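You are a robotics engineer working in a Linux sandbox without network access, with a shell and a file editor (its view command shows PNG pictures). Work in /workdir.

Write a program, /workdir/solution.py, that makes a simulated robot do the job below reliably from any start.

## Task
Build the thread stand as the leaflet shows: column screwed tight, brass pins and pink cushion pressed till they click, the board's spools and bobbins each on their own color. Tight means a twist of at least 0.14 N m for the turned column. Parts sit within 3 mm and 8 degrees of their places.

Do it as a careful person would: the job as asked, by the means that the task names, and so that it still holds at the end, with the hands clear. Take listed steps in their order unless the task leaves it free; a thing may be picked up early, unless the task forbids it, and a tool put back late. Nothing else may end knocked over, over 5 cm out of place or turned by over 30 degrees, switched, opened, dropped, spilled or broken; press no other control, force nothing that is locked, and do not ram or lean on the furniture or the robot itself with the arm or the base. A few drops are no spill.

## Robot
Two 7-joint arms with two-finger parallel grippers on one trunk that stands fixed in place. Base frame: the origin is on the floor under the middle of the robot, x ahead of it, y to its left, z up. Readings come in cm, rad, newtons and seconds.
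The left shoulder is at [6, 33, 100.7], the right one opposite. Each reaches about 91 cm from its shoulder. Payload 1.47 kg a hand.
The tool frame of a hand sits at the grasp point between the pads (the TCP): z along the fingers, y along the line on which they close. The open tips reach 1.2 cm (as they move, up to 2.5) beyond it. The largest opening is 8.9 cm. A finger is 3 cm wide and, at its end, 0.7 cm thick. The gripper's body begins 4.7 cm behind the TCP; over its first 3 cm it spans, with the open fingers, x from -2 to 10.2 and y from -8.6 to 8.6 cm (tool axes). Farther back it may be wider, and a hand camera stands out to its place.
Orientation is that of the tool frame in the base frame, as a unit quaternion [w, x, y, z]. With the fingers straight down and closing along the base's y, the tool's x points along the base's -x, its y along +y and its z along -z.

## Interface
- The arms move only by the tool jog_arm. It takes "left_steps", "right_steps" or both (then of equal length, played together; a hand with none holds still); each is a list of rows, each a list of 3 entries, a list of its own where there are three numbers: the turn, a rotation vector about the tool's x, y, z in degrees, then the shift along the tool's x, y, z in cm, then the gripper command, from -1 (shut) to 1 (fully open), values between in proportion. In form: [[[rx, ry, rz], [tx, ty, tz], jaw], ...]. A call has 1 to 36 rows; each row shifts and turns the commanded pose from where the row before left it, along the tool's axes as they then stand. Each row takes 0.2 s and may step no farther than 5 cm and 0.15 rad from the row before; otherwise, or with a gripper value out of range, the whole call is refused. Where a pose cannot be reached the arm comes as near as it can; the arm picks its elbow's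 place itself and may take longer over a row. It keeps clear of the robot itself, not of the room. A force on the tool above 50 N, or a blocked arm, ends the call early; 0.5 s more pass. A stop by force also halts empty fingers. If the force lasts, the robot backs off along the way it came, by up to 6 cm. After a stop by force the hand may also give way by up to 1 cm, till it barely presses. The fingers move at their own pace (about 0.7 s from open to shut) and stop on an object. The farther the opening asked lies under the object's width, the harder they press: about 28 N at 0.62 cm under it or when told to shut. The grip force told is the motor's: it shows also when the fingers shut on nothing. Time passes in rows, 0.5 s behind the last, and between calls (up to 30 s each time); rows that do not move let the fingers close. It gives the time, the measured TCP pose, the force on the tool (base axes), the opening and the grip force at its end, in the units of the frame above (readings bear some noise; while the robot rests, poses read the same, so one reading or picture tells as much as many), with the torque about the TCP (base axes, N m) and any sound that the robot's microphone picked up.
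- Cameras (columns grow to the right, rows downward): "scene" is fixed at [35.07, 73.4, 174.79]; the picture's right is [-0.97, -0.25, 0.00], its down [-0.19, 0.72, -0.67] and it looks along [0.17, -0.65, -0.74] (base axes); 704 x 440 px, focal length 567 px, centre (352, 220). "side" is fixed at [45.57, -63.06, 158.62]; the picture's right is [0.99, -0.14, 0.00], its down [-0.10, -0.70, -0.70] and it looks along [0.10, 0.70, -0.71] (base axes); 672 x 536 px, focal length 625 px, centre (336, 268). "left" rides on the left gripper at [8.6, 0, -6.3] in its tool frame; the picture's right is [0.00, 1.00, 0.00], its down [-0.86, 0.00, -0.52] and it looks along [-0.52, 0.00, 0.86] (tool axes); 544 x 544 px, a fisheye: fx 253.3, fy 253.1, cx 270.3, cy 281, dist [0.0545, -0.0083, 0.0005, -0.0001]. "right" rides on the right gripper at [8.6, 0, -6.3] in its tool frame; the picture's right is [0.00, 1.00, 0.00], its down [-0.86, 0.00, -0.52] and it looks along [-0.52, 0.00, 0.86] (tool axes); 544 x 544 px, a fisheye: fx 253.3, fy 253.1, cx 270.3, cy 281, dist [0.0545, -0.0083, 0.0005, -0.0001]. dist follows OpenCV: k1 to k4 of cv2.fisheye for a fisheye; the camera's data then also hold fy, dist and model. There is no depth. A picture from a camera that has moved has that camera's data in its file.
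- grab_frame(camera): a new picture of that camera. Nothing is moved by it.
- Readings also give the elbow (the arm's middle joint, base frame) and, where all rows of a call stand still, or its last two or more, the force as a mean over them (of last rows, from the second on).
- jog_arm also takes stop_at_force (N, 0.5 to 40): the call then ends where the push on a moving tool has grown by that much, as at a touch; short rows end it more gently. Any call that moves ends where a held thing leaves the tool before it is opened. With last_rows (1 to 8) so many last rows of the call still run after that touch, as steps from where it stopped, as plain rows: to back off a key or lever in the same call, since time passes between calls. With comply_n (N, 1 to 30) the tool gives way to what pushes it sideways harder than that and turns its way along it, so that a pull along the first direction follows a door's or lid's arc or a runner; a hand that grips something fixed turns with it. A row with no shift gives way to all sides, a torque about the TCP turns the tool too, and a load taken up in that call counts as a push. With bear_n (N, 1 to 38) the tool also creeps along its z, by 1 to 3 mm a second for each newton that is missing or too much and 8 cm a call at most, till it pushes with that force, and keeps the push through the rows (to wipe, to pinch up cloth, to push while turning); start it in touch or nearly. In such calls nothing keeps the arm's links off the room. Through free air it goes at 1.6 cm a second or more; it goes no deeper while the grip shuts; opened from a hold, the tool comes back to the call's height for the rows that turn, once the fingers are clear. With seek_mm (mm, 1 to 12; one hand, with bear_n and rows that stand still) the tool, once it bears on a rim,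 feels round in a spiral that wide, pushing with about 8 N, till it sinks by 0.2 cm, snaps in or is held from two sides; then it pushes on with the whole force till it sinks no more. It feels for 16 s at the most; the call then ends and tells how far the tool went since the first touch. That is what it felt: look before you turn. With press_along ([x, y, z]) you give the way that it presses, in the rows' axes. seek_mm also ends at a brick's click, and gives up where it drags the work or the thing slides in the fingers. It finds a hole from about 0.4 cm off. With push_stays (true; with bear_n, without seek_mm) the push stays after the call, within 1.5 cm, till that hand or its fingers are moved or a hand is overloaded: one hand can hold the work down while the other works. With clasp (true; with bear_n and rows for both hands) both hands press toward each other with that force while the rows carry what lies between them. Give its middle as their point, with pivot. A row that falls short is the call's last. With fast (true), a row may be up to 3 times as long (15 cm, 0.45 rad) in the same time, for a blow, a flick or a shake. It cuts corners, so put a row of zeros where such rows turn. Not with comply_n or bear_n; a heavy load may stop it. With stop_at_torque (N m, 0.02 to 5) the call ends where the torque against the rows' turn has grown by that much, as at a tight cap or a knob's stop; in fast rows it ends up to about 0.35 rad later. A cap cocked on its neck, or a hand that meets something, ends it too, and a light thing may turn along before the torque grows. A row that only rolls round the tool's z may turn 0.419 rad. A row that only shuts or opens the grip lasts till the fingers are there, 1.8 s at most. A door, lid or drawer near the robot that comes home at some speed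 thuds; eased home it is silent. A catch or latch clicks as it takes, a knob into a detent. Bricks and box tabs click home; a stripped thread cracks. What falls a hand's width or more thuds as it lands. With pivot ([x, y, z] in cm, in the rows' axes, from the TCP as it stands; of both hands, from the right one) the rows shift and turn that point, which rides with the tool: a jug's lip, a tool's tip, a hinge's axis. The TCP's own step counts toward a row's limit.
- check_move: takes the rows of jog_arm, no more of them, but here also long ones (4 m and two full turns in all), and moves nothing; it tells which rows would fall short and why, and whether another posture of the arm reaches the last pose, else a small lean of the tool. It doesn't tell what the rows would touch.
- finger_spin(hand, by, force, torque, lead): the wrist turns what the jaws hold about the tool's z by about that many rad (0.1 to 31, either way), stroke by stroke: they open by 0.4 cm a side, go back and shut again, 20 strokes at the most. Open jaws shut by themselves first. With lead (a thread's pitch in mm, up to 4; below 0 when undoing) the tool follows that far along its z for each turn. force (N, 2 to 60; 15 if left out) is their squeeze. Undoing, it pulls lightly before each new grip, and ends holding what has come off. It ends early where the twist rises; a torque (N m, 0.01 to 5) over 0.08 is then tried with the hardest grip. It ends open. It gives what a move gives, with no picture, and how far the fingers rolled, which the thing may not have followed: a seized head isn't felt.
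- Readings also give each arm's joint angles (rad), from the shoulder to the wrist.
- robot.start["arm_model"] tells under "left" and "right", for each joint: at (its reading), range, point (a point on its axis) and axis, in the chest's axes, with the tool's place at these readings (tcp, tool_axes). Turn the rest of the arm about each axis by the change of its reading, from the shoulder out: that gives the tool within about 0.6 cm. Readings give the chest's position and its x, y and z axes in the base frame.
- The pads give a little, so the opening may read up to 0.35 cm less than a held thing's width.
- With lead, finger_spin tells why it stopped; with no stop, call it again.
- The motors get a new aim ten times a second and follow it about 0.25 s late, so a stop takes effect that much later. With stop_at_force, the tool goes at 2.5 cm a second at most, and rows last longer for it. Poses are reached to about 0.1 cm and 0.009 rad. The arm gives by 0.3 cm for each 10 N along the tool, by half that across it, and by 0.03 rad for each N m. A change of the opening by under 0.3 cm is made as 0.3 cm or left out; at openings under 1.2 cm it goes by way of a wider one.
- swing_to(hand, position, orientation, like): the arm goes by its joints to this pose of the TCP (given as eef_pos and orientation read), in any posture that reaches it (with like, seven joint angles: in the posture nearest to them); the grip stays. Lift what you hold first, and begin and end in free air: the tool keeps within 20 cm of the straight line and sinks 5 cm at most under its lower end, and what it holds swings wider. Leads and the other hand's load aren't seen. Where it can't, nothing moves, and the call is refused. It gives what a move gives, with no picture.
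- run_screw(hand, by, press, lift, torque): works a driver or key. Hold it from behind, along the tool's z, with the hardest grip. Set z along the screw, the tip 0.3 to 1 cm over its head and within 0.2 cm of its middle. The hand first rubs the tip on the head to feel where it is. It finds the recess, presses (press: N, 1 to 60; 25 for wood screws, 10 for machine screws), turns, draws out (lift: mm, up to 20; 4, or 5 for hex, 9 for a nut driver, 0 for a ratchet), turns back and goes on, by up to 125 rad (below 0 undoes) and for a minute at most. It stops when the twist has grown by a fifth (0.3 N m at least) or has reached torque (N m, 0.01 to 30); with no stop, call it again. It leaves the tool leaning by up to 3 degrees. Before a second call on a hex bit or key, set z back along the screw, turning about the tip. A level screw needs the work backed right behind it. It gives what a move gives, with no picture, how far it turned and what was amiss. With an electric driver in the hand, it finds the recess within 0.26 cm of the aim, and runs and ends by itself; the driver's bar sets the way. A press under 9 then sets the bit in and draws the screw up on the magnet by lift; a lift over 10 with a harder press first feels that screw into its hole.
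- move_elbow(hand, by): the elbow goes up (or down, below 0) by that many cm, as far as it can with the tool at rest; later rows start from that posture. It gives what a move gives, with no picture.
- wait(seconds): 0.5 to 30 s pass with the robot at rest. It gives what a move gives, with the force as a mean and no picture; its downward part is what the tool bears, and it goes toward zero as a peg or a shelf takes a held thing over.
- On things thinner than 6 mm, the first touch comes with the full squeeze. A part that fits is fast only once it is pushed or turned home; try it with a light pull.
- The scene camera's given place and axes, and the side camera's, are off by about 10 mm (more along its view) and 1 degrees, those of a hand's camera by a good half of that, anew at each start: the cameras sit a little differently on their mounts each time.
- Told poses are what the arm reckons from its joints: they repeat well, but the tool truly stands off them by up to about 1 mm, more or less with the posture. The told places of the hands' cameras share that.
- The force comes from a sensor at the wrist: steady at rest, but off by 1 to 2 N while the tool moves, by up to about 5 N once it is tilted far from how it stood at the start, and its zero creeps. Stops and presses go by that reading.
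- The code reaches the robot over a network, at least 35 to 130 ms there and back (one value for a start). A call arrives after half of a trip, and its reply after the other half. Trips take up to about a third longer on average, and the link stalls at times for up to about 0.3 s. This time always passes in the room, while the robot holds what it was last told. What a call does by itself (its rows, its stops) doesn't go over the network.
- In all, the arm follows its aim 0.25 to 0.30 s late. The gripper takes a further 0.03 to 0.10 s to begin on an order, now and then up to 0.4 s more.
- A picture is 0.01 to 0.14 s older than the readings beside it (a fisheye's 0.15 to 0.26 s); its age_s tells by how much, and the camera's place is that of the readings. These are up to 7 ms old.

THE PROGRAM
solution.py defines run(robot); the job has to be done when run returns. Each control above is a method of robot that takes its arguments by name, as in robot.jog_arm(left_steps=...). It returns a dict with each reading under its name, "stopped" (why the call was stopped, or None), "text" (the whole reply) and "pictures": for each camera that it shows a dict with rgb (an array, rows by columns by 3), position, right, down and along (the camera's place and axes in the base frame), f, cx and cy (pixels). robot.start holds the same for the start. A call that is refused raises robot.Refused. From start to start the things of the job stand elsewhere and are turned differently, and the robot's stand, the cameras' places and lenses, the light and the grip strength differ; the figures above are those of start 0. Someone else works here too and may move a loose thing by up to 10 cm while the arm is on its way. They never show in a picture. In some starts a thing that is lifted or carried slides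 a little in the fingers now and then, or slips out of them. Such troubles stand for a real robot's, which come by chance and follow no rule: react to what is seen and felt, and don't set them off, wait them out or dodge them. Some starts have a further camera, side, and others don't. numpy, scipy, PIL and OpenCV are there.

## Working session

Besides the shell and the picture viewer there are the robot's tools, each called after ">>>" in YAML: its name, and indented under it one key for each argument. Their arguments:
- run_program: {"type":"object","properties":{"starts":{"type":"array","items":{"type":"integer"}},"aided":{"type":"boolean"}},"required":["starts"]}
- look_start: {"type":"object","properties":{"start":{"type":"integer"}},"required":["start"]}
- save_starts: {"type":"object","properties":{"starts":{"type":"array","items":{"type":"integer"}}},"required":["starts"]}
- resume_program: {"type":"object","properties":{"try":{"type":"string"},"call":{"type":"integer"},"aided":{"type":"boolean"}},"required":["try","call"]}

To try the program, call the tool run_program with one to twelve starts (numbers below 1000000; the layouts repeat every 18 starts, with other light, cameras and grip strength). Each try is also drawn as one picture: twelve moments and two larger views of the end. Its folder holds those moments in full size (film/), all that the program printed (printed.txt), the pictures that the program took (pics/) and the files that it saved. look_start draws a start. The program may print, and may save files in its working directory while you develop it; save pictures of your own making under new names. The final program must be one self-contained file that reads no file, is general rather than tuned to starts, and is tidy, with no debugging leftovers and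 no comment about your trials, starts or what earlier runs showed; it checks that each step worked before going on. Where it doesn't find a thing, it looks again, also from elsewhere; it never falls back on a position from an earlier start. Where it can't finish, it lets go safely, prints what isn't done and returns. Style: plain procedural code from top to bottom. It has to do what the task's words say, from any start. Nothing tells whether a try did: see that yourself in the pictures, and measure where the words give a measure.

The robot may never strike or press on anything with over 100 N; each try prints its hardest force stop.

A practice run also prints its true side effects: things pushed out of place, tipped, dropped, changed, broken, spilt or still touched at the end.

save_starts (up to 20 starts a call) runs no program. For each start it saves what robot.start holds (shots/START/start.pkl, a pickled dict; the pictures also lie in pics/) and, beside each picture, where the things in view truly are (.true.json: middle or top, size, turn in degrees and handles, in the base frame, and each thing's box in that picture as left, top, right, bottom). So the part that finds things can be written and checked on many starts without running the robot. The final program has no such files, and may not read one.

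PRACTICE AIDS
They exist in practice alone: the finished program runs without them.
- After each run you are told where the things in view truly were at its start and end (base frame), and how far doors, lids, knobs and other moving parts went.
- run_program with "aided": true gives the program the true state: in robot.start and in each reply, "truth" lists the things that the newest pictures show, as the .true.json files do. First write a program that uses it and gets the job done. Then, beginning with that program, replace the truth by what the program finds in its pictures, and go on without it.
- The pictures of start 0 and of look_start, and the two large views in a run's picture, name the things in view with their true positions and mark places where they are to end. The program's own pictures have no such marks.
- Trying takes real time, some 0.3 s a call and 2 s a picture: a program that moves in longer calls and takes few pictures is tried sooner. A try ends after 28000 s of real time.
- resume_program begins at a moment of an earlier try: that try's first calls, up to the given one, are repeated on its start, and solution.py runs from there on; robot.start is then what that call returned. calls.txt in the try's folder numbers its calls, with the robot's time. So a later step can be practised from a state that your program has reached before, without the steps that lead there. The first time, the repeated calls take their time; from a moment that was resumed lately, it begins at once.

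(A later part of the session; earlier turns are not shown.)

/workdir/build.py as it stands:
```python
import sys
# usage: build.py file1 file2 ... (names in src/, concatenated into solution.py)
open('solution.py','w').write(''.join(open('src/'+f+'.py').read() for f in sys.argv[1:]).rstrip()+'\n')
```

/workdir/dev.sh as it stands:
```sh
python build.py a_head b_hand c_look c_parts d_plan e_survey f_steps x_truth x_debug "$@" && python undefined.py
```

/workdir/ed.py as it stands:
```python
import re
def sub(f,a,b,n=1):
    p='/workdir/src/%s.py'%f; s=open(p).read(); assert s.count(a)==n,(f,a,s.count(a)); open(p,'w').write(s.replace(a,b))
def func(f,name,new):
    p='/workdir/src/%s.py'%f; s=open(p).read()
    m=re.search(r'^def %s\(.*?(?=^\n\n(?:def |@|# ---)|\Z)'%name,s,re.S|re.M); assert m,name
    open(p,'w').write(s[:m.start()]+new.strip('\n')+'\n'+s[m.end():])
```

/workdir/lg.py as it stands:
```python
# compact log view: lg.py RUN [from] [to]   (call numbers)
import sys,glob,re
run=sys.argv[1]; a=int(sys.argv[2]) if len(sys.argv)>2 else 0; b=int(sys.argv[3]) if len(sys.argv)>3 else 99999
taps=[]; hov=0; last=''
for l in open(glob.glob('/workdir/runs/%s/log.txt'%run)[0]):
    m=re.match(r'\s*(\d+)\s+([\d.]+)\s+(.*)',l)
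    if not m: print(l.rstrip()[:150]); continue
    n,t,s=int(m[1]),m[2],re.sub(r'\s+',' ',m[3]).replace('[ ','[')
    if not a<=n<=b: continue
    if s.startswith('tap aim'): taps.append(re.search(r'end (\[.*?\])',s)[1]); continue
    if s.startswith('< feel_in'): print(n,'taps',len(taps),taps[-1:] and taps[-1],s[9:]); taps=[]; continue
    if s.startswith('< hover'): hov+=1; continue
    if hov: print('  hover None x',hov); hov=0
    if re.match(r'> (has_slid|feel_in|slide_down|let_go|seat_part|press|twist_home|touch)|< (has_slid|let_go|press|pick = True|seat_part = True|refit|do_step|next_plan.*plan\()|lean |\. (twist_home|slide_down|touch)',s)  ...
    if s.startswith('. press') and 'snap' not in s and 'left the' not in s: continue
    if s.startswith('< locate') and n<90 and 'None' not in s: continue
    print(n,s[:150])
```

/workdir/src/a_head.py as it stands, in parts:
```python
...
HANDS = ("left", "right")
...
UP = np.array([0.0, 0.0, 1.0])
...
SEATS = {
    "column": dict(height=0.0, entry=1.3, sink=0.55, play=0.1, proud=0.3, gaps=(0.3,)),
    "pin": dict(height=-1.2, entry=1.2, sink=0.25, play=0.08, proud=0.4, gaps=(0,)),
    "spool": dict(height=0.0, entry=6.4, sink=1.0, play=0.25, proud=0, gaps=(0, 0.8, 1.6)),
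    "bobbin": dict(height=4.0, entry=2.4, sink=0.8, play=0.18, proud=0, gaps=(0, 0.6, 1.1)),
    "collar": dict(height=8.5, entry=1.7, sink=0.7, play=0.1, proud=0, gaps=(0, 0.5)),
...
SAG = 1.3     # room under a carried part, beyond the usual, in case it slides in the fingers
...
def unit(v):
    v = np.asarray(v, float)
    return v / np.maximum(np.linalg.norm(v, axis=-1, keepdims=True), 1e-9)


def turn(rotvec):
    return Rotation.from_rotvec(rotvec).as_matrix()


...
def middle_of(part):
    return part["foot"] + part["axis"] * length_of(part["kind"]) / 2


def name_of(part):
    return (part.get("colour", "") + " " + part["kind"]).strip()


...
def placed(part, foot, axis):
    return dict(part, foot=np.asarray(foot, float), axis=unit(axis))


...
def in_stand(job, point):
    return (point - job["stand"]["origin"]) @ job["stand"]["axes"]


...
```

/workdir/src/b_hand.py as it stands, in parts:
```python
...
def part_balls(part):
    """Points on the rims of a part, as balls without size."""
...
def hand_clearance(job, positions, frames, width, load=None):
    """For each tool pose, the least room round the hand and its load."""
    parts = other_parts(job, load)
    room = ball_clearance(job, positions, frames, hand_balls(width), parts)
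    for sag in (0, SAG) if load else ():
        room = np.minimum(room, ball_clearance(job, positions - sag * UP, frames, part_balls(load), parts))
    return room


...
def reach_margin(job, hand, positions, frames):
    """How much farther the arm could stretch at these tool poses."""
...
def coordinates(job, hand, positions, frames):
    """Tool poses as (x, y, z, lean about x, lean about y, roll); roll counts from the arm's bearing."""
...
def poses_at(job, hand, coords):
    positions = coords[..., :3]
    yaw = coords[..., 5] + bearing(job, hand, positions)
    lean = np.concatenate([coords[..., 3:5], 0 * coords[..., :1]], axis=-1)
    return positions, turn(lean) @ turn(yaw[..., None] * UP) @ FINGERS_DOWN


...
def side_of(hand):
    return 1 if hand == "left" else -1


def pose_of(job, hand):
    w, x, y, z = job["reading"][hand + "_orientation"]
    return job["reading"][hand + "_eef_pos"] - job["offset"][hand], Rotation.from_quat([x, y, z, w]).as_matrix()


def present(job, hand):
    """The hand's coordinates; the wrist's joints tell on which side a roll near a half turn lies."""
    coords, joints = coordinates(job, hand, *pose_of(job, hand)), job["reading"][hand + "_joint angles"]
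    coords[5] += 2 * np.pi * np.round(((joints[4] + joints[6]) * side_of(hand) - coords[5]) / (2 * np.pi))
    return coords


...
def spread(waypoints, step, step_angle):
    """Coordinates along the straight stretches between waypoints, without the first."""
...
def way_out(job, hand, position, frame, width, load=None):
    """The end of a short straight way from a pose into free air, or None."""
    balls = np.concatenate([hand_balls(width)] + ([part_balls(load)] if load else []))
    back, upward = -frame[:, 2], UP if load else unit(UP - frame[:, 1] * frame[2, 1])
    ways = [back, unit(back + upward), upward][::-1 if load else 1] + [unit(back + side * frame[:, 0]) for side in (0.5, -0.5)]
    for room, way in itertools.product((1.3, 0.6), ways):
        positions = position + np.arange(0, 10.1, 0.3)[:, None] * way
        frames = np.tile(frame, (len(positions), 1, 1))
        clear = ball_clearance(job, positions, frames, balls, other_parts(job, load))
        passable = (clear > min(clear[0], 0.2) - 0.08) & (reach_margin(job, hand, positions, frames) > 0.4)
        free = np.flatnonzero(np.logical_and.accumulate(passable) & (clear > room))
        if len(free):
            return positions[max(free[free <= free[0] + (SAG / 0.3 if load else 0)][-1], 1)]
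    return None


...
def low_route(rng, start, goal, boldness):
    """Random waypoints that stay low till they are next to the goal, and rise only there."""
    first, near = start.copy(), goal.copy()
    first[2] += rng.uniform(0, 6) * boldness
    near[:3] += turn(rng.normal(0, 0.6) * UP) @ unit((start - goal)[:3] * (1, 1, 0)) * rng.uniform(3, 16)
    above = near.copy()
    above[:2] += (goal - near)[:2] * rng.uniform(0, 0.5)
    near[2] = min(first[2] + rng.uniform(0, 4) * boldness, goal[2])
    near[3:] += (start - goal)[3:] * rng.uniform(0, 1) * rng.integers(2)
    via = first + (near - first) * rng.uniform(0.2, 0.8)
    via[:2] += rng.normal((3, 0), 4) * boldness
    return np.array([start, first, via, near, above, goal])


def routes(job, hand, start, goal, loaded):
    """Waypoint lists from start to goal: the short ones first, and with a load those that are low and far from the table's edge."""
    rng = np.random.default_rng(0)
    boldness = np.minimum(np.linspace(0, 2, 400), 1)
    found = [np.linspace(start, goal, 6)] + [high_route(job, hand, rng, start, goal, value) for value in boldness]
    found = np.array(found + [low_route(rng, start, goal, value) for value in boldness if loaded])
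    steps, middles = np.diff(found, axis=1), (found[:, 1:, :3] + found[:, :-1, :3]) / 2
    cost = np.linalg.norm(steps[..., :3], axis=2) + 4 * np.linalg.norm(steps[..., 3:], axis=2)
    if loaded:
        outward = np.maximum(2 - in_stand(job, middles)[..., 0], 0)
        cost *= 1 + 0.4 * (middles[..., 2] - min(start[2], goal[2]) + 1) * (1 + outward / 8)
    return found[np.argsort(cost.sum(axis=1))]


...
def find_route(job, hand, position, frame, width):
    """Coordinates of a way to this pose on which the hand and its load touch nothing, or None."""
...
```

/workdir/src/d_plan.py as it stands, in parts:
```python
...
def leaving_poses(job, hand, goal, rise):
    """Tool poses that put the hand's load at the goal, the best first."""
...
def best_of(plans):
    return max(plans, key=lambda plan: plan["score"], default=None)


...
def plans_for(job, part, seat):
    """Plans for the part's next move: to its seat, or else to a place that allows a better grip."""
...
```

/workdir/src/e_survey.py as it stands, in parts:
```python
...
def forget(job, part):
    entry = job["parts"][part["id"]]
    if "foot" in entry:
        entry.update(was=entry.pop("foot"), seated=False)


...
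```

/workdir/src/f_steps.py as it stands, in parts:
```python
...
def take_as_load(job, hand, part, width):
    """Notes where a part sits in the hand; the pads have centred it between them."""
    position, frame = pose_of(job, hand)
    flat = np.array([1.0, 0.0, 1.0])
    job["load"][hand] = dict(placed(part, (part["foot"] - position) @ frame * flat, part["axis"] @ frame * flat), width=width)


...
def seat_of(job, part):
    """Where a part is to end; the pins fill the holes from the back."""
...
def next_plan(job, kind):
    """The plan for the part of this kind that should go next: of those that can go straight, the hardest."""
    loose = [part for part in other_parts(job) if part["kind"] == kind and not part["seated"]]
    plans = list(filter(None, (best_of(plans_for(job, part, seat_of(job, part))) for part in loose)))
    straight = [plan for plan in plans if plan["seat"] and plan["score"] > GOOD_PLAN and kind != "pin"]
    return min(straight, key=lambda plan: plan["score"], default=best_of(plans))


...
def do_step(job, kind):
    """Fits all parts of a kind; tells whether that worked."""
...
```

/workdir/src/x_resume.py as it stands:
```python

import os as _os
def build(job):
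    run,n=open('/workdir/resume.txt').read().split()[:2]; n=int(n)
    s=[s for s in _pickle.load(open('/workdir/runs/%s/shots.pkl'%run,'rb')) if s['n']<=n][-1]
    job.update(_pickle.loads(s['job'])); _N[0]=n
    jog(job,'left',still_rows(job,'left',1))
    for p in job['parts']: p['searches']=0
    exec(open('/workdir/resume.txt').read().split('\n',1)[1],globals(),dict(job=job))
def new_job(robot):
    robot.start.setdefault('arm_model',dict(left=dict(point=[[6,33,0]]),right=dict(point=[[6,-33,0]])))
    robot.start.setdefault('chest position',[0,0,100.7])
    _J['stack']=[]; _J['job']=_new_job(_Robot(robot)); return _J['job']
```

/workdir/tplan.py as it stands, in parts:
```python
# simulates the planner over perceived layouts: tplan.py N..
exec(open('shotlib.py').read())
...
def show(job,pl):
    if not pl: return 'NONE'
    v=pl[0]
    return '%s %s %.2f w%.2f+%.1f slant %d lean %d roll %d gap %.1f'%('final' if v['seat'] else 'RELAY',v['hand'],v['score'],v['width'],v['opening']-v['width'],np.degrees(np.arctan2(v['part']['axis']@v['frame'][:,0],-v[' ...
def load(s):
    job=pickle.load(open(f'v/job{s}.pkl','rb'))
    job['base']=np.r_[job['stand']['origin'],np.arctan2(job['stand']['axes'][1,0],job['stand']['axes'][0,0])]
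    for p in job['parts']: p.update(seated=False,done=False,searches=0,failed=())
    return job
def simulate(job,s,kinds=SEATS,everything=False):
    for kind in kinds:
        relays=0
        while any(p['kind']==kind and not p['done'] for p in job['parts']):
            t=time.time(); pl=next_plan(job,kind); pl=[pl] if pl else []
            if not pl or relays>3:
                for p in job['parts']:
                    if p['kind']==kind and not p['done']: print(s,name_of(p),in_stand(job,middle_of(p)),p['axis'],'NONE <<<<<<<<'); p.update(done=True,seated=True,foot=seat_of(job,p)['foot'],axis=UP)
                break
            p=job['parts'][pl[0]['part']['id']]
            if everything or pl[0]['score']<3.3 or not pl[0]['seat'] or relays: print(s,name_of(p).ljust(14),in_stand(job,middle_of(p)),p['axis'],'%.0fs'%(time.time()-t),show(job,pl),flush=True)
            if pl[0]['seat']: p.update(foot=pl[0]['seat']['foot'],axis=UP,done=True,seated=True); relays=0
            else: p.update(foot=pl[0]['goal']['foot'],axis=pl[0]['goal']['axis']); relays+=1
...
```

```bash
cd /workdir && export OMP_NUM_THREADS=1; cat > troute.py <<'EOF'
# routes of the loaded hand over perceived layouts: troute.py N..
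__name__='x'; exec(open('tplan.py').read())
class R:
    def check_move(s,**k): return dict(text='')
def put(job,hand,p,f,w):
    q=Rotation.from_matrix(f).as_quat(); c=coordinates(job,hand,p,f)
    job['reading']={hand+'_orientation':[q[3],*q[:3]],hand+'_eef_pos':p+job['offset'][hand],hand+'_width':w,hand+'_joint angles':[0,0,0,0,0,1,c[5]*side_of(hand)]}
def carry(job,pl):
    hand=pl['hand']; put(job,hand,pl['position'],pl['frame'],pl['width']); take_as_load(job,hand,pl['part'],pl['width']); forget(job,pl['part'])
    out=way_out(job,hand,pl['position'],pl['frame'],pl['width'],job['load'][hand])
    put(job,hand,pl['position']+3*UP if out is None else out,pl['frame'],pl['width']); t=time.time(); fails=0
    seat=pl['seat']; goals=[(placed(job['load'][hand],seat['foot']+g*UP,UP),seat['entry']-g+np.array([1.2+SAG,.9])) for g in seat['gaps']] if seat else [(pl['goal'],(1.5+SAG,2.0))]
    for goal,hs in goals:
        for h in hs:
            for p,f in leaving_poses(job,hand,goal,h)[:4]:
                w=find_route(job,hand,p+h*UP,f,pl['width'])
                if w is not None:
                    P,F=poses_at(job,hand,spread(w,1,.07)); L=job['load'][hand]
                    low=in_stand(job,P[:,None]+part_balls(L)[:,:3]@F.transpose(0,2,1)); z=low[...,2].min(1)+2; x=low[...,0].mean(1)
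                    job['load'][hand]=None
                    return 'fails %d %.0fs n %d; rows over 5cm: %d, of them x<-4: %d; max %.1f'%(fails,time.time()-t,len(P),(z>5).sum(),((z>5)&(x<-4)).sum(),z.max())
                fails+=1
    job['load'][hand]=None; return 'NO ROUTE <<<<<<'
for s in map(int,sys.argv[1:]):
    job=load(s); job.update(robot=R(),jaw=dict.fromkeys(HANDS,-1),load=dict.fromkeys(HANDS)); job.setdefault('offset',{h:np.zeros(3) for h in HANDS})
    for kind in SEATS:
        for _ in range(8):
            if all(p['done'] for p in job['parts'] if p['kind']==kind): break
            pl=next_plan(job,kind)
            if not pl: print(s,kind,'NONE <<<<'); break
            p=job['parts'][pl['part']['id']]; at=in_stand(job,middle_of(p))
            print(s,name_of(p).ljust(13),at,'final' if pl['seat'] else 'RELAY','%.1f'%pl['score'],carry(job,pl),flush=True)
            if pl['seat']: p.update(foot=pl['seat']['foot'],axis=UP,done=True,seated=True)
            else: p.update(foot=pl['goal']['foot'],axis=pl['goal']['axis'])
EOF
(python troute.py 11 > v/o1.txt 2>&1 & python troute.py 0 > v/o2.txt 2>&1; wait); cat v/o1.txt v/o2.txt | sed 's/  */ /g'
```

```text
Traceback (most recent call last):
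 File "/workdir/troute.py", line 25, in <module>
 job=load(s); job.update(robot=R(),jaw=dict.fromkeys(HANDS,-1),load=dict.fromkeys(HANDS)); job.setdefault('offset',{h:np.zeros(3) for h in HANDS})
 File "<string>", line 9, in load
FileNotFoundError: [Errno 2] No such file or directory: 'v/job11.pkl'
0 column [-10.6 -10. -0.9] final 3.2 fails 0 1s n 40; rows over 5cm: 31, of them x<-4: 11; max 8.0
0 pin [ -5.8 -12.4 1.8] final 6.7 fails 0 1s n 37; rows over 5cm: 36, of them x<-4: 6; max 11.7
0 pin [ -5.8 -17.3 1.8] final 6.8 fails 0 0s n 19; rows over 5cm: 0, of them x<-4: 0; max 4.7
0 pin [ -5.8 -22.1 1.5] final 6.8 fails 0 0s n 30; rows over 5cm: 0, of them x<-4: 0; max 4.9
0 pin [ -5.8 -26.8 1.8] final 6.8 fails 0 0s n 26; rows over 5cm: 0, of them x<-4: 0; max 4.7
0 red spool [-2.6 37. -1.3] final 4.4 fails 0 2s n 55; rows over 5cm: 51, of them x<-4: 2; max 12.1
0 green spool [ 6. 21. -0.] final 6.3 fails 0 1s n 32; rows over 5cm: 29, of them x<-4: 0; max 11.8
0 yellow spool [-5.4 17.7 0. ] final 6.8 fails 0 1s n 33; rows over 5cm: 30, of them x<-4: 30; max 11.8
0 blue spool [-5.2 25.4 -0. ] final 6.8 fails 0 1s n 30; rows over 5cm: 27, of them x<-4: 3; max 11.8
0 green bobbin [13.2 28.8 -2.3] final 4.1 fails 0 1s n 44; rows over 5cm: 36, of them x<-4: 0; max 13.7
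0 red bobbin [ -1.8 -14.4 -1.4] final 4.6 fails 0 1s n 30; rows over 5cm: 29, of them x<-4: 2; max 11.8
0 blue bobbin [ 0.3 11.4 -1.4] final 4.6 fails 0 0s n 18; rows over 5cm: 16, of them x<-4: 0; max 12.0
0 yellow bobbin [13.9 23.3 -1.9] RELAY 2.0 fails 0 0s n 12; rows over 5cm: 0, of them x<-4: 0; max 4.6
0 yellow bobbin [ 6. 24. -1.] final 2.7 fails 0 1s n 48; rows over 5cm: 44, of them x<-4: 6; max 15.1
0 collar [ 2.9 -27.2 -1.2] final 6.2 fails 0 1s n 36; rows over 5cm: 32, of them x<-4: 0; max 17.0
0 cushion [ 11. -27.1 0.1] final 5.9 fails 0 1s n 38; rows over 5cm: 34, of them x<-4: 0; max 17.1
```

```bash
cd /workdir && export OMP_NUM_THREADS=1; ls v/job*.pkl | tr '\n' ' '; cat > t.py <<'EOF'
import sys; sys.argv=['x']
exec(open('troute.py').read())
job=load(0); job.update(robot=R(),jaw=dict.fromkeys(HANDS,-1),load=dict.fromkeys(HANDS))
for p in job['parts']:
    if p['kind'] in('column','pin'): p.update(foot=seat_of(job,p)['foot'],axis=UP,done=True,seated=True)
part=[p for p in job['parts'] if name_of(p)=='yellow spool'][0]
pl=best_of(plans_for(job,part,seat_of(job,part)))
_fr=find_route
def find_route(job,hand,position,frame,width):
    start,goal=present(job,hand),coordinates(job,hand,position,frame); load=job['load'][hand]
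    for w in routes(job,hand,start,goal,True)[:6]:
        P,F=poses_at(job,hand,spread(w,1,.07)); print(in_stand(job,w[:,:3]).round(1).tolist(), hand_clearance(job,P,F,width,load).min())
    w=_fr(job,hand,position,frame,width); print('chosen',in_stand(job,w[:,:3]).round(1).tolist()); return w
print(carry(job,pl))
EOF
python t.py
```

```text
v/job0.pkl v/job1.pkl v/job10.pkl v/job12.pkl v/job13.pkl v/job14.pkl v/job15.pkl v/job16.pkl v/job17.pkl v/job2.pkl v/job3.pkl v/job4.pkl v/job5.pkl v/job6.pkl v/job7.pkl v/job8.pkl v/job9.pkl Traceback (most recent call last):
  File "/workdir/t.py", line 14, in <module>
    print(carry(job,pl))
          ~~~~~^^^^^^^^
  File "<string>", line 9, in carry
  File "<string>", line 7, in put
KeyError: 'offset'
```

```bash
cd /workdir && export OMP_NUM_THREADS=1; sed -i "s/    for p in job\['parts'\]: p.update(seated=False/    job.setdefault('offset',{h:np.zeros(3) for h in HANDS})\n    for p in job['parts']: p.update(seated=False/" tplan.py; python t.py
```

```text
[[-5.4, 17.7, 4.4], [-5.4, 17.7, 4.5], [-2.1, 7.2, 4.5], [0.6, -1.4, 4.6], [-0.3, -1.9, 12.6], [-4.1, -4.1, 12.6]] -1.7743420839309691
[[-5.4, 17.7, 4.4], [-5.4, 17.7, 4.4], [-5.1, 4.9, 4.4], [-5.1, -0.4, 4.4], [-4.8, -1.6, 12.6], [-4.1, -4.1, 12.6]] -0.7482832908630371
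[[-5.4, 17.7, 4.4], [-5.4, 17.7, 4.4], [-4.2, 9.4, 4.5], [-3.3, 0.3, 4.5], [-3.6, -1.2, 12.6], [-4.1, -4.1, 12.6]] -0.6724156558513641
[[-5.4, 17.7, 4.4], [-5.4, 17.7, 4.5], [-3.2, 3.4, 4.8], [-2.5, -1.0, 4.9], [-3.2, -2.3, 12.6], [-4.1, -4.1, 12.6]] -0.6636367559432983
[[-5.4, 17.7, 4.4], [-5.4, 17.7, 4.4], [-5.4, 6.4, 4.4], [-3.3, -0.0, 4.4], [-3.6, -1.5, 12.6], [-4.1, -4.1, 12.6]] -0.7817589461803436
[[-5.4, 17.7, 4.4], [-5.4, 17.7, 4.6], [-3.0, 11.4, 4.6], [0.6, 1.1, 4.7], [-1.3, -1.0, 12.6], [-4.1, -4.1, 12.6]] -1.762019109725952
chosen [[-5.4, 17.7, 4.4], [-5.4, 17.7, 7.4], [-5.1, 8.5, 13.6], [-4.6, 2.2, 13.1], [-4.1, -4.1, 12.6], [-4.1, -4.1, 12.6]]
fails 0 1s n 33; rows over 5cm: 30, of them x<-4: 30; max 11.8
```

```bash
cd /workdir && export OMP_NUM_THREADS=1; python - <<'EOF'
from ed import *
sub('b_hand','''        outward = np.maximum(2 - in_stand(job, middles)[..., 0], 0)
        cost *= 1 + 0.4 * (middles[..., 2] - min(start[2], goal[2]) + 1) * (1 + outward / 8)
''','''        height, outward = middles[..., 2] - min(start[2], goal[2]), np.maximum(2 - in_stand(job, middles)[..., 0], 0)
        cost += (height + 0.5) * (0.6 * np.linalg.norm(steps[..., :2], axis=2) + 0.06 * outward * cost)
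''')
sub('b_hand','''    near[:3] += turn(rng.normal(0, 0.6) * UP) @ unit((start - goal)[:3] * (1, 1, 0)) * rng.uniform(3, 16)
''','''    near[:3] += turn(rng.normal(0, 0.4) * UP) @ unit((start - goal)[:3] * (1, 1, 0)) * rng.uniform(4, 20)
''')
sub('b_hand','''rng.uniform(0, 0.5)
    near[2]''','''rng.uniform(0, 0.7)
    near[2]''')
EOF
(python troute.py 10 > v/o1.txt 2>&1 & python troute.py 0 > v/o2.txt 2>&1; wait); cat v/o1.txt v/o2.txt | sed 's/  */ /g' | grep -v " pin "
```

```text
10 column [ 7.9 11.9 -0.7] RELAY 3.2 fails 0 2s n 49; rows over 5cm: 45, of them x<-4: 0; max 6.9
10 column [-1.5 30. -0.5] final 3.6 fails 0 1s n 61; rows over 5cm: 50, of them x<-4: 0; max 6.8
10 red spool [12.1 25.1 -0. ] final 6.6 fails 0 1s n 34; rows over 5cm: 32, of them x<-4: 3; max 12.4
10 blue spool [ 6.9 24.6 -0. ] final 6.7 fails 0 1s n 27; rows over 5cm: 24, of them x<-4: 0; max 11.8
10 yellow spool [ 1.5 16.3 0. ] final 6.8 fails 0 2s n 43; rows over 5cm: 40, of them x<-4: 9; max 17.8
10 green spool [ 7.5 35.5 -1.3] final 3.2 fails 0 2s n 55; rows over 5cm: 52, of them x<-4: 0; max 13.2
10 green bobbin [ 6.9 18.4 -1.4] final 4.1 fails 0 1s n 32; rows over 5cm: 30, of them x<-4: 0; max 13.9
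10 yellow bobbin [-3.5 24.5 -1.4] final 4.6 fails 0 1s n 36; rows over 5cm: 31, of them x<-4: 30; max 13.2
10 red bobbin [-9.7 20.3 -1.4] final 4.6 fails 0 1s n 25; rows over 5cm: 22, of them x<-4: 22; max 11.8
10 blue bobbin [-11.2 29.4 -1.9] final 2.6 fails 0 1s n 45; rows over 5cm: 35, of them x<-4: 9; max 13.1
10 collar [ 2.1 -24.4 -1.2] final 5.2 fails 0 0s n 37; rows over 5cm: 20, of them x<-4: 0; max 14.7
10 cushion [ 2. -32.5 0. ] final 5.2 fails 0 2s n 42; rows over 5cm: 38, of them x<-4: 0; max 17.0
0 column [-10.6 -10. -0.9] final 3.2 fails 0 0s n 40; rows over 5cm: 31, of them x<-4: 11; max 8.0
0 red spool [-2.6 37. -1.3] final 4.4 fails 0 2s n 52; rows over 5cm: 46, of them x<-4: 4; max 13.0
0 green spool [ 6. 21. -0.] final 6.3 fails 0 1s n 32; rows over 5cm: 29, of them x<-4: 0; max 11.8
0 yellow spool [-5.4 17.7 0. ] final 6.8 fails 0 1s n 33; rows over 5cm: 30, of them x<-4: 30; max 11.8
0 blue spool [-5.2 25.4 -0. ] final 6.8 fails 0 1s n 31; rows over 5cm: 26, of them x<-4: 0; max 13.5
0 green bobbin [13.2 28.8 -2.3] final 4.1 fails 0 1s n 44; rows over 5cm: 36, of them x<-4: 0; max 13.7
0 red bobbin [ -1.8 -14.4 -1.4] final 4.6 fails 0 1s n 30; rows over 5cm: 29, of them x<-4: 2; max 11.8
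0 blue bobbin [ 0.3 11.4 -1.4] final 4.6 fails 0 0s n 19; rows over 5cm: 16, of them x<-4: 0; max 13.5
0 yellow bobbin [13.9 23.3 -1.9] RELAY 2.0 fails 0 0s n 13; rows over 5cm: 0, of them x<-4: 0; max 4.6
0 yellow bobbin [ 6. 24. -1.] final 2.7 fails 0 1s n 48; rows over 5cm: 44, of them x<-4: 6; max 15.1
0 collar [ 2.9 -27.2 -1.2] final 6.2 fails 0 1s n 38; rows over 5cm: 27, of them x<-4: 0; max 17.6
0 cushion [ 11. -27.1 0.1] final 5.9 fails 0 1s n 38; rows over 5cm: 34, of them x<-4: 0; max 17.1
```

```bash
cd /workdir && export OMP_NUM_THREADS=1; cat > t.py <<'EOF'
import sys; sys.argv=['x']
exec(open('troute.py').read())
job=load(10); job.update(robot=R(),jaw=dict.fromkeys(HANDS,-1),load=dict.fromkeys(HANDS))
for p in job['parts']:
    if p['kind'] in('column','pin'): p.update(foot=seat_of(job,p)['foot'],axis=UP,done=True,seated=True)
part=[p for p in job['parts'] if name_of(p)=='blue spool'][0]
pl=best_of(plans_for(job,part,seat_of(job,part)))
_fr=find_route
def find_route(job,hand,position,frame,width):
    start,goal=present(job,hand),coordinates(job,hand,position,frame); load=job['load'][hand]
    ends = hand_clearance(job, *poses_at(job, hand, np.array([start, goal])), width, load); print(ends)
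    for w in routes(job,hand,start,goal,True)[:120:10]:
        P,F=poses_at(job,hand,spread(w,1,.07)); c=hand_clearance(job,P,F,width,load); print(in_stand(job,w[1:5,:3]).round(1).tolist(),'\n   ', c.round(1), reach_margin(job,hand,P,F).min().round(1))
    w=_fr(job,hand,position,frame,width); print('chosen',in_stand(job,w[:,:3]).round(1).tolist()); return w
print(carry(job,pl))
EOF
python t.py | sed 's/  */ /g'
```

```text
[1.4 1.8]
[[6.9, 24.6, 4.5], [6.6, 11.9, 4.8], [6.2, 8.2, 4.9], [5.0, 5.7, 12.6]] 
 [ 1.5 1.2 0.4 -0. -0.1 -0. -0. 0. 0.1 0.1 0.1 0.2 0.2 0.2 0.3 0.4 0.5 -0. 0.8 0.9 0.7 0.4 0.3 1.1 0.7 0.5 1.2 1.3 1.8] 1.3
[[6.9, 24.6, 4.9], [7.2, 20.6, 5.0], [4.8, 12.2, 5.2], [4.3, 7.0, 12.6]] 
 [ 1.9 1.6 1.1 0.7 0.3 -0. 0.1 0.4 0.7 0.9 0.9 0.8 0.7 0.8 1.3 2.2 2.8 3.3 3.2 2.6 2.3 2.2 2.1 1.7 1.6 1.2 1.3 1.8] 1.6
[[6.9, 24.6, 4.8], [6.7, 18.4, 5.9], [5.7, 10.7, 6.5], [4.7, 6.7, 12.6]] 
 [1.9 1.8 1.5 1.3 1.1 0.9 0.9 0.9 1. 1.2 1.3 1.5 1.7 1.8 2. 2.2 2.3 2.8 2.8 2.3 1.9 1.9 1.9 1.5 1.5 1.2 1.3 1.8] 1.6
[[6.9, 24.6, 5.9], [7.2, 20.5, 6.1], [3.6, 8.4, 6.5], [3.7, 7.7, 12.6]] 
 [2. 2. 1.9 1.5 1.1 0.8 0.6 0.7 0.9 1.2 1.4 1.2 1.1 1.2 1.6 2.1 2.7 2.5 1.9 1.4 1.4 1.5 1.6 1.8 2. 1.9 2.2 1.5 1.2 1.3 1.8] 1.6
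[[6.9, 24.6, 4.6], [7.3, 20.4, 4.9], [7.4, 16.7, 5.1], [5.2, 8.2, 12.6]] 
 [ 1.6 1.5 0.9 0.5 0. -0.2 -0.3 -0.3 -0.3 -0.3 0.2 0.6 1.1 1.6 2.1 2.5 3. 3.5 3.9 3.7 3.2 2.8 2. 1.4 1.2 1.3 1.8] 1.6
[[6.9, 24.6, 4.4], [6.5, 21.5, 5.6], [5.3, 12.8, 9.1], [4.1, 4.1, 12.6]] 
 [1.4 1.5 1.2 0.9 0.9 1. 1.2 1.5 1.7 1.3 1.3 1.6 1.9 2.3 2.9 3.6 4. 3.6 3. 2.5 1.7 0.8 0.5 1. 1.8 1.8] 1.6
[[6.9, 24.6, 6.1], [5.9, 19.4, 6.6], [5.5, 8.6, 8.2], [5.1, 7.3, 12.6]] 
 [2. 2. 1.8 1.4 1.2 1.3 1.4 1.6 1.7 1.4 1.1 1.2 1.5 1.9 2.4 2.5 2.6 2.7 2.1 1.9 1.7 1.7 2. 2.1 1.9 1.9 2. 1.5 1.2 1.3 1.8] 1.6
[[6.9, 24.6, 4.8], [8.5, 20.8, 6.2], [4.6, 11.4, 8.0], [4.3, 7.7, 12.6]] 
 [ 1.9 1.3 0.6 -0.1 -0.7 -0.9 -0.5 -0.1 0.3 0.7 1.1 1.5 1.6 1.7 1.9 2.3 2.8 3.3 3.8 3.7 3.5 3.3 3.1 2.9 2.5 2.2 2.1 1.5 1.2 1.3 1.8] 1.6
[[6.9, 24.6, 5.7], [7.2, 17.9, 6.0], [3.6, 12.7, 6.8], [3.8, 9.6, 12.6]] 
 [2. 2. 1.6 1. 0.5 0.3 0.2 0.2 0.2 0.6 1.1 1.4 1.1 0.7 0.6 0.7 0.7 1. 1.6 2.3 3.2 4.1 4.2 4.2 3.9 3. 2.2 1.5 1.2 1.3 1.8] 1.6
[[6.9, 24.6, 6.2], [7.3, 17.5, 6.5], [5.4, 10.9, 7.4], [5.3, 10.4, 12.6]] 
 [2. 2. 1.8 1.2 0.7 0.5 0.5 0.4 0.4 0.4 0.6 0.9 1.1 1.4 1.7 2. 2.3 2.7 3. 3.4 3.8 3.9 4.2 4.6 4.8 3.9 3. 2.2 1.5 1.2 1.3 1.8] 1.6
[[6.9, 24.6, 5.2], [11.5, 15.2, 5.9], [7.2, 11.0, 6.1], [7.2, 11.0, 12.6]] 
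 [ 2. 1.5 0.8 0.1 -0.6 -1.2 -1.8 -2.2 -2.5 -2.8 -3. -3.3 -2.7 -2.1 -1.6 -1. -0.4 0.2 0.8 1.2 1.7 2.1 2.5 2.9 3.3 3.8 4.1 4. 3.2 2.3 1.6 1.2 1.3 1.8] -0.6
[[6.9, 24.6, 5.5], [3.9, 8.5, 11.5], [4.0, 6.3, 12.1], [4.1, 4.1, 12.6]] 
 [2. 2. 1.8 1.6 1.5 1.6 1.8 2.1 1.8 1.6 1.7 2. 2.3 2.7 3.3 3.8 4.5 4. 3.4 2.5 1.8 1.2 0.8 0.8 1.2 1.8 1.8] 1.6
chosen [[6.9, 24.6, 4.4], [6.9, 24.6, 6.6], [5.3, 13.0, 10.5], [4.7, 8.6, 12.0], [4.1, 4.1, 13.5], [4.1, 4.1, 12.6]]
fails 0 1s n 27; rows over 5cm: 24, of them x<-4: 0; max 11.8
```

```bash
cd /workdir && export OMP_NUM_THREADS=1; python - <<'EOF'
from ed import *
sub('b_hand','for sag in (0, SAG) if load','for sag in (0, SAG / 2) if load')
sub('b_hand','''(SAG / 0.3 if load else 0)''','''(SAG / 0.6 if load else 0)''')
EOF
(python troute.py 10 > v/o1.txt 2>&1 & python troute.py 0 > v/o2.txt 2>&1; wait); cat v/o1.txt v/o2.txt | sed 's/  */ /g' | grep -v " pin "
```

```text
10 column [ 7.9 11.9 -0.7] RELAY 3.2 fails 0 2s n 45; rows over 5cm: 41, of them x<-4: 0; max 6.0
10 column [-1.5 30. -0.5] final 3.6 fails 0 1s n 61; rows over 5cm: 46, of them x<-4: 0; max 6.2
10 red spool [12.1 25.1 -0. ] final 6.6 fails 0 1s n 35; rows over 5cm: 33, of them x<-4: 1; max 10.9
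10 blue spool [ 6.9 24.6 -0. ] final 6.7 fails 0 0s n 31; rows over 5cm: 17, of them x<-4: 0; max 10.9
10 yellow spool [ 1.5 16.3 0. ] final 6.8 fails 0 1s n 34; rows over 5cm: 23, of them x<-4: 21; max 10.9
10 green spool [ 7.5 35.5 -1.3] final 3.2 fails 0 1s n 54; rows over 5cm: 29, of them x<-4: 0; max 10.9
10 green bobbin [ 6.9 18.4 -1.4] final 4.1 fails 0 0s n 29; rows over 5cm: 19, of them x<-4: 0; max 10.9
10 yellow bobbin [-3.5 24.5 -1.4] final 4.6 fails 0 1s n 38; rows over 5cm: 20, of them x<-4: 20; max 10.9
10 red bobbin [-9.7 20.3 -1.4] final 4.6 fails 0 0s n 30; rows over 5cm: 13, of them x<-4: 1; max 10.9
10 blue bobbin [-11.2 29.4 -1.9] final 2.6 fails 0 0s n 49; rows over 5cm: 9, of them x<-4: 0; max 10.9
10 collar [ 2.1 -24.4 -1.2] final 5.2 fails 0 0s n 36; rows over 5cm: 19, of them x<-4: 0; max 14.7
10 cushion [ 2. -32.5 0. ] final 5.2 fails 0 0s n 41; rows over 5cm: 20, of them x<-4: 0; max 14.8
0 column [-10.6 -10. -0.9] final 3.2 fails 0 0s n 39; rows over 5cm: 12, of them x<-4: 4; max 5.8
0 red spool [-2.6 37. -1.3] final 4.4 fails 0 0s n 49; rows over 5cm: 15, of them x<-4: 1; max 10.9
0 green spool [ 6. 21. -0.] final 6.3 fails 0 0s n 34; rows over 5cm: 18, of them x<-4: 0; max 10.9
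0 yellow spool [-5.4 17.7 0. ] final 6.8 fails 0 1s n 38; rows over 5cm: 20, of them x<-4: 20; max 10.9
0 blue spool [-5.2 25.4 -0. ] final 6.8 fails 0 0s n 32; rows over 5cm: 11, of them x<-4: 0; max 10.9
0 green bobbin [13.2 28.8 -2.3] final 4.1 fails 0 0s n 44; rows over 5cm: 20, of them x<-4: 0; max 10.9
0 red bobbin [ -1.8 -14.4 -1.4] final 4.6 fails 0 1s n 29; rows over 5cm: 26, of them x<-4: 6; max 13.2
0 blue bobbin [ 0.3 11.4 -1.4] final 4.6 fails 0 0s n 18; rows over 5cm: 11, of them x<-4: 0; max 10.9
0 yellow bobbin [13.9 23.3 -1.9] RELAY 2.0 fails 0 0s n 12; rows over 5cm: 0, of them x<-4: 0; max 4.0
0 yellow bobbin [ 6. 24. -1.] final 2.7 fails 0 1s n 47; rows over 5cm: 41, of them x<-4: 5; max 14.5
0 collar [ 2.9 -27.2 -1.2] final 6.2 fails 0 0s n 39; rows over 5cm: 19, of them x<-4: 0; max 14.7
0 cushion [ 11. -27.1 0.1] final 5.9 fails 0 1s n 42; rows over 5cm: 30, of them x<-4: 0; max 14.7
```

```bash
cd /workdir && cat > resume.txt <<'EOF'
020_start0 730
for kind in list(SEATS)[1:2]: do_step(job,kind)
EOF
sed -n 728,731p runs/020_start0/calls.txt; bash dev.sh x_resume
```

```text
728 829.7 s check_move
729 832.4 s jog_arm
730 832.4 s grab_frame
731 839.6 s check_move
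```

>>> resume_program:
  try: "020_start0"
  call: 730
  aided: true

```text
start 0: the program ran to its end; ended at 1218 s after 234 calls; force stops 0; side effects: none; picture: runs/022_start0/film.png
truly, at the start (base frame, cm): green wooden spool middle [65.0, 20.0, 88.9], turned -103.0 degrees; green plastic bobbin middle [72.3, 27.8, 86.6], turned -14.0 degrees; red wooden spool middle [56.4, 36.1, 87.5], turned 177.0 degrees; red plastic bobbin middle [57.2, -15.4, 87.5], turned -61.0 degrees; blue wooden spool middle [53.8, 24.4, 88.9], turned 176.0 degrees; blue plastic bobbin middle [59.3, 10.4, 87.5], turned 39.0 degrees; yellow wooden spool middle [53.6, 16.7, 88.9], turned 145.0 degrees; yellow plastic bobbin middle [73.0, 22.3, 86.9], turned -90.0 degrees; cushion collar middle [62.0, -28.2, 87.7], turned 138.0 degrees; turned column middle [48.5, -11.1, 88.0], turned -43.0 degrees; brass pin middle [53.2, -13.5, 90.7], turned -90.0 degrees; brass pin middle [53.2, -18.3, 90.7], turned -90.0 degrees; brass pin middle [53.2, -23.1, 90.7], turned -90.0 degrees; brass pin middle [53.2, -27.9, 90.7], turned -90.0 degrees; pink cushion top middle [70.1, -28.1, 88.9], turned -10.0 degrees; thread stand base middle [59.0, -1.0, 88.5], turned -90.0 degrees
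truly, at the end (base frame, cm): green wooden spool middle [65.0, 20.0, 88.9], turned -103.0 degrees; green plastic bobbin middle [72.3, 27.8, 86.6], turned -14.0 degrees; red wooden spool middle [56.4, 36.1, 87.5], turned 177.0 degrees; red plastic bobbin middle [57.1, -15.3, 87.5], turned -60.0 degrees; blue wooden spool middle [53.8, 24.4, 88.9], turned 176.0 degrees; blue plastic bobbin middle [59.3, 10.4, 87.5], turned 39.0 degrees; yellow wooden spool middle [53.6, 16.7, 88.9], turned 145.0 degrees; yellow plastic bobbin middle [73.0, 22.3, 86.9], turned -90.0 degrees; cushion collar middle [62.0, -28.2, 87.7], turned 138.0 degrees; turned column middle [59.0, -1.0, 94.0], turned 21.0 degrees; brass pin middle [63.2, 3.0, 91.5], turned -75.0 degrees; brass pin middle [54.7, 2.9, 91.5], turned -136.0 degrees; brass pin middle [63.0, -5.2, 91.5], turned -105.0 degrees; brass pin middle [54.8, -5.0, 91.5], turned -60.0 degrees; pink cushion top middle [70.1, -28.1, 88.9], turned -10.0 degrees
Not done: cushion, yellow spool, red spool, green spool, blue spool, yellow bobbin, red bobbin, green bobbin, blue bobbin, collar.
```

```bash
cd /workdir; python lg.py 022_start0 0 2000 | cut -c1-150 | head -70
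```

```text
731 > search 
748 < locate [5] pin = pin [0.42 -19.56 -1.75] [0.97 0.22 0. ] m0.55 c0.59
748 on seat pin 4 False true-est [-1.03 -17.57 -4.4 ] tilt 90
748 < locate [5] pin = pin [3.14 -13.56 -1.75] [-0.92 0.39 0. ] m0.51 c0.64
748 > look_closer [5] pin [0.42 -19.56 -1.75] [0.97 0.22 0. ] m0.55 c0.59
757 < locate [8] pin [0.42 -19.56 -1.75] [0.97 0.22 0. ] m0.55 c0.59 = pin [0.75 -19.49 -1.75] [-0.97 -0.22 0. ] m0.60 c0.71
757 < look_closer = None
757 > look_closer [8] pin [3.14 -13.56 -1.75] [-0.92 0.39 0. ] m0.51 c0.64
766 < locate [11] pin [3.14 -13.56 -1.75] [-0.92 0.39 0. ] m0.51 c0.64 = pin [3.33 -13.59 -1.75] [-0.92 0.39 0. ] m0.55 c0.71
766 < look_closer = None
766 < search = None
766 > pick plan(right pin 6.7 w0.50+1.3 slant 14 lean 15 roll -7 final)
770 seen_again pin [-5.79 -12.52 1.8 ] [-0. -0. 1.] -> [0.04 0.02 -0. ] m0.53 c0.50 true-est [-0.07 0.03 0. ] tilt 0
777 longer -0.010480520232931667
779 taps 2 [-0.04 -0.03 0.86]  = True
785 . press [63.03 2.9 94.63] F [-0.4 -0.5 8.3] T [0.03 -0.01 -0.01] w 0.48 26.1 snap 
792 < seat_part = None
792 > pick plan(right pin 6.8 w0.50+1.3 slant 0 lean 0 roll 3 final)
795 seen_again pin [-0.2 -21.09 1.8 ] [-0. -0. 1.] -> [-0.02 -0. -0. ] m0.53 c0.66 true-est [0.22 0.13 -0. ] tilt 0
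802 longer 0.011011219252736737
822 taps 11 [-0.24 0.02 0.83]  = True
828 . press [62.84 -5.17 94.84] F [0.8 -0.1 8.1] T [0.06 -0.09 -0.03] w 0.48 26.3 snap 
833 < seat_part = None
833 > pick plan(right pin 2.8 w0.50+1.3 slant 90 lean 0 roll 0 final)
836 seen_again pin [0.75 -19.49 -1.75] [0.97 0.22 -0. ] -> [-0.01 -0.05 -0. ] m0.62 c0.83 true-est [-0.25 0.07 -0.05] tilt 90
838 . reach_around [62.09 -19.97 89.4 ] F [-0.2 -0.2 0.1] T [0.05 0.01 -0.03] w 1.8 0.1 the force on the tool changed by as much as was asked; the c
842 joints right [-0.47 1.52 1.44 2.42 -0.09 -1.3 -1.44] loaded
844 longer 0.22743124512335555
846 taps 2 [0. -0.02 0.74]  = True
861 on seat pin 1 True true-est [0.07 0.05 -0. ] tilt 178
861 < seat_part = None
861 > click_home pin [-4.01 4.17 3. ] [0. 0. 1.]
867 < touch = [2]
885 < click_home = True
885 > pick plan(right pin 2.7 w0.50+1.3 slant 90 lean 0 roll -39 final)
888 seen_again pin [3.33 -13.59 -1.75] [0.92 -0.39 -0. ] -> [0.03 -0.09 -0. ] m0.67 c0.86 true-est [-0.17 0.11 -0.05] tilt 90
890 . reach_around [63.67 -15.22 89.41] F [-0.2 -0.2 0.5] T [0.02 0. -0.01] w 1.8 0.0 the force on the tool changed by as much as was asked; the c
894 . travel [58.88 -9.16 96.41] F [0.5 0.6 0.5] T [-0.03 0.08 -0.11] w 0.0 23.2 the held thing left the tool; the commanded pose is now the 
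894 joints right [0.45 0.08 0.11 2.3 -2.21 0.69 2.67] 
894 < travel right [52.62 -5.05 96.62] = False
  hover None x 1
894 < seat_part = None
894 > search 
909 on seat pin 4 False true-est [-0.06 7.95 -0. ] tilt 174
909 < locate [5] pin = pin [5.7 -10.43 -1.75] [-0.95 0.32 0. ] m0.57 c0.67
909 > look_closer [5] pin [5.7 -10.43 -1.75] [-0.95 0.32 0. ] m0.57 c0.67
918 < locate [8] pin [5.7 -10.43 -1.75] [-0.95 0.32 0. ] m0.57 c0.67 = pin [5.47 -10.34 -1.75] [0.95 -0.32 0. ] m0.57 c0.80
918 < look_closer = None
918 < search = None
918 > pick plan(right pin 2.3 w0.50+1.3 slant -90 lean 0 roll 141 RELAY)
923 seen_again pin [5.47 -10.34 -1.75] [0.95 -0.32 0. ] -> [0.02 0.01 -0. ] m0.71 c0.88 true-est [0.08 -0.03 -0.05] tilt 90
924 . reach_around [65.87 -11.78 89.41] F [0.4 -0.4 0.5] T [0.01 0.01 -0.02] w 1.76 0.2 the force on the tool changed by as much as was asked; the c
926 . reach_around [65.9 -11.77 89.41] F [-0.2 -0.1 0.2] T [0. 0. -0.02] w 1.76 0.4 the force on the tool changed by as much as was asked; the c
928 > set_down right [1]
931 . set_down [60.97 -18.56 89.41] F [-0.1 -0.5 -0.1] T [0.05 0.05 -0.01] w 0.48 26.3 the force on the tool changed by as much as was asked; the c
934 seen_again pin [3. -16.5 -1.75] [-0.71 -0.71 0. ] m0.71 c0.88 -> [0.02 -0.06 -0. ] m0.58 c0.89 true-est [-0.13 0. -0.05] tilt 90
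934 < set_down = None
934 > pick plan(right pin 2.8 w0.50+1.3 slant 90 lean 0 roll 28 final)
937 seen_again pin [3.02 -16.56 -1.75] [0.7 0.71 0. ] -> [0.04 0.05 -0. ] m0.50 c0.75 true-est [-0.18 -0.05 -0.05] tilt 90
939 . reach_around [63.76 -15.78 89.41] F [-0.3 -0.2 0.3] T [0.01 0.01 -0.02] w 1.8 0.1 the force on the tool changed by as much as was asked; the c
943 joints right [-0.12 0.02 0.46 2.58 2.64 1.08 -2.89] loaded
945 longer 0.09260054070701074
951 taps 4 [-0.07 -0.03 0.9 ]  = True
957 . press [53.2 -6.61 93.98] F [1.6 0.9 7.4] T [0.13 -0.15 0.01] w 0.48 26.4 snap 
962 < seat_part = None
964 end; real 1314 s
```

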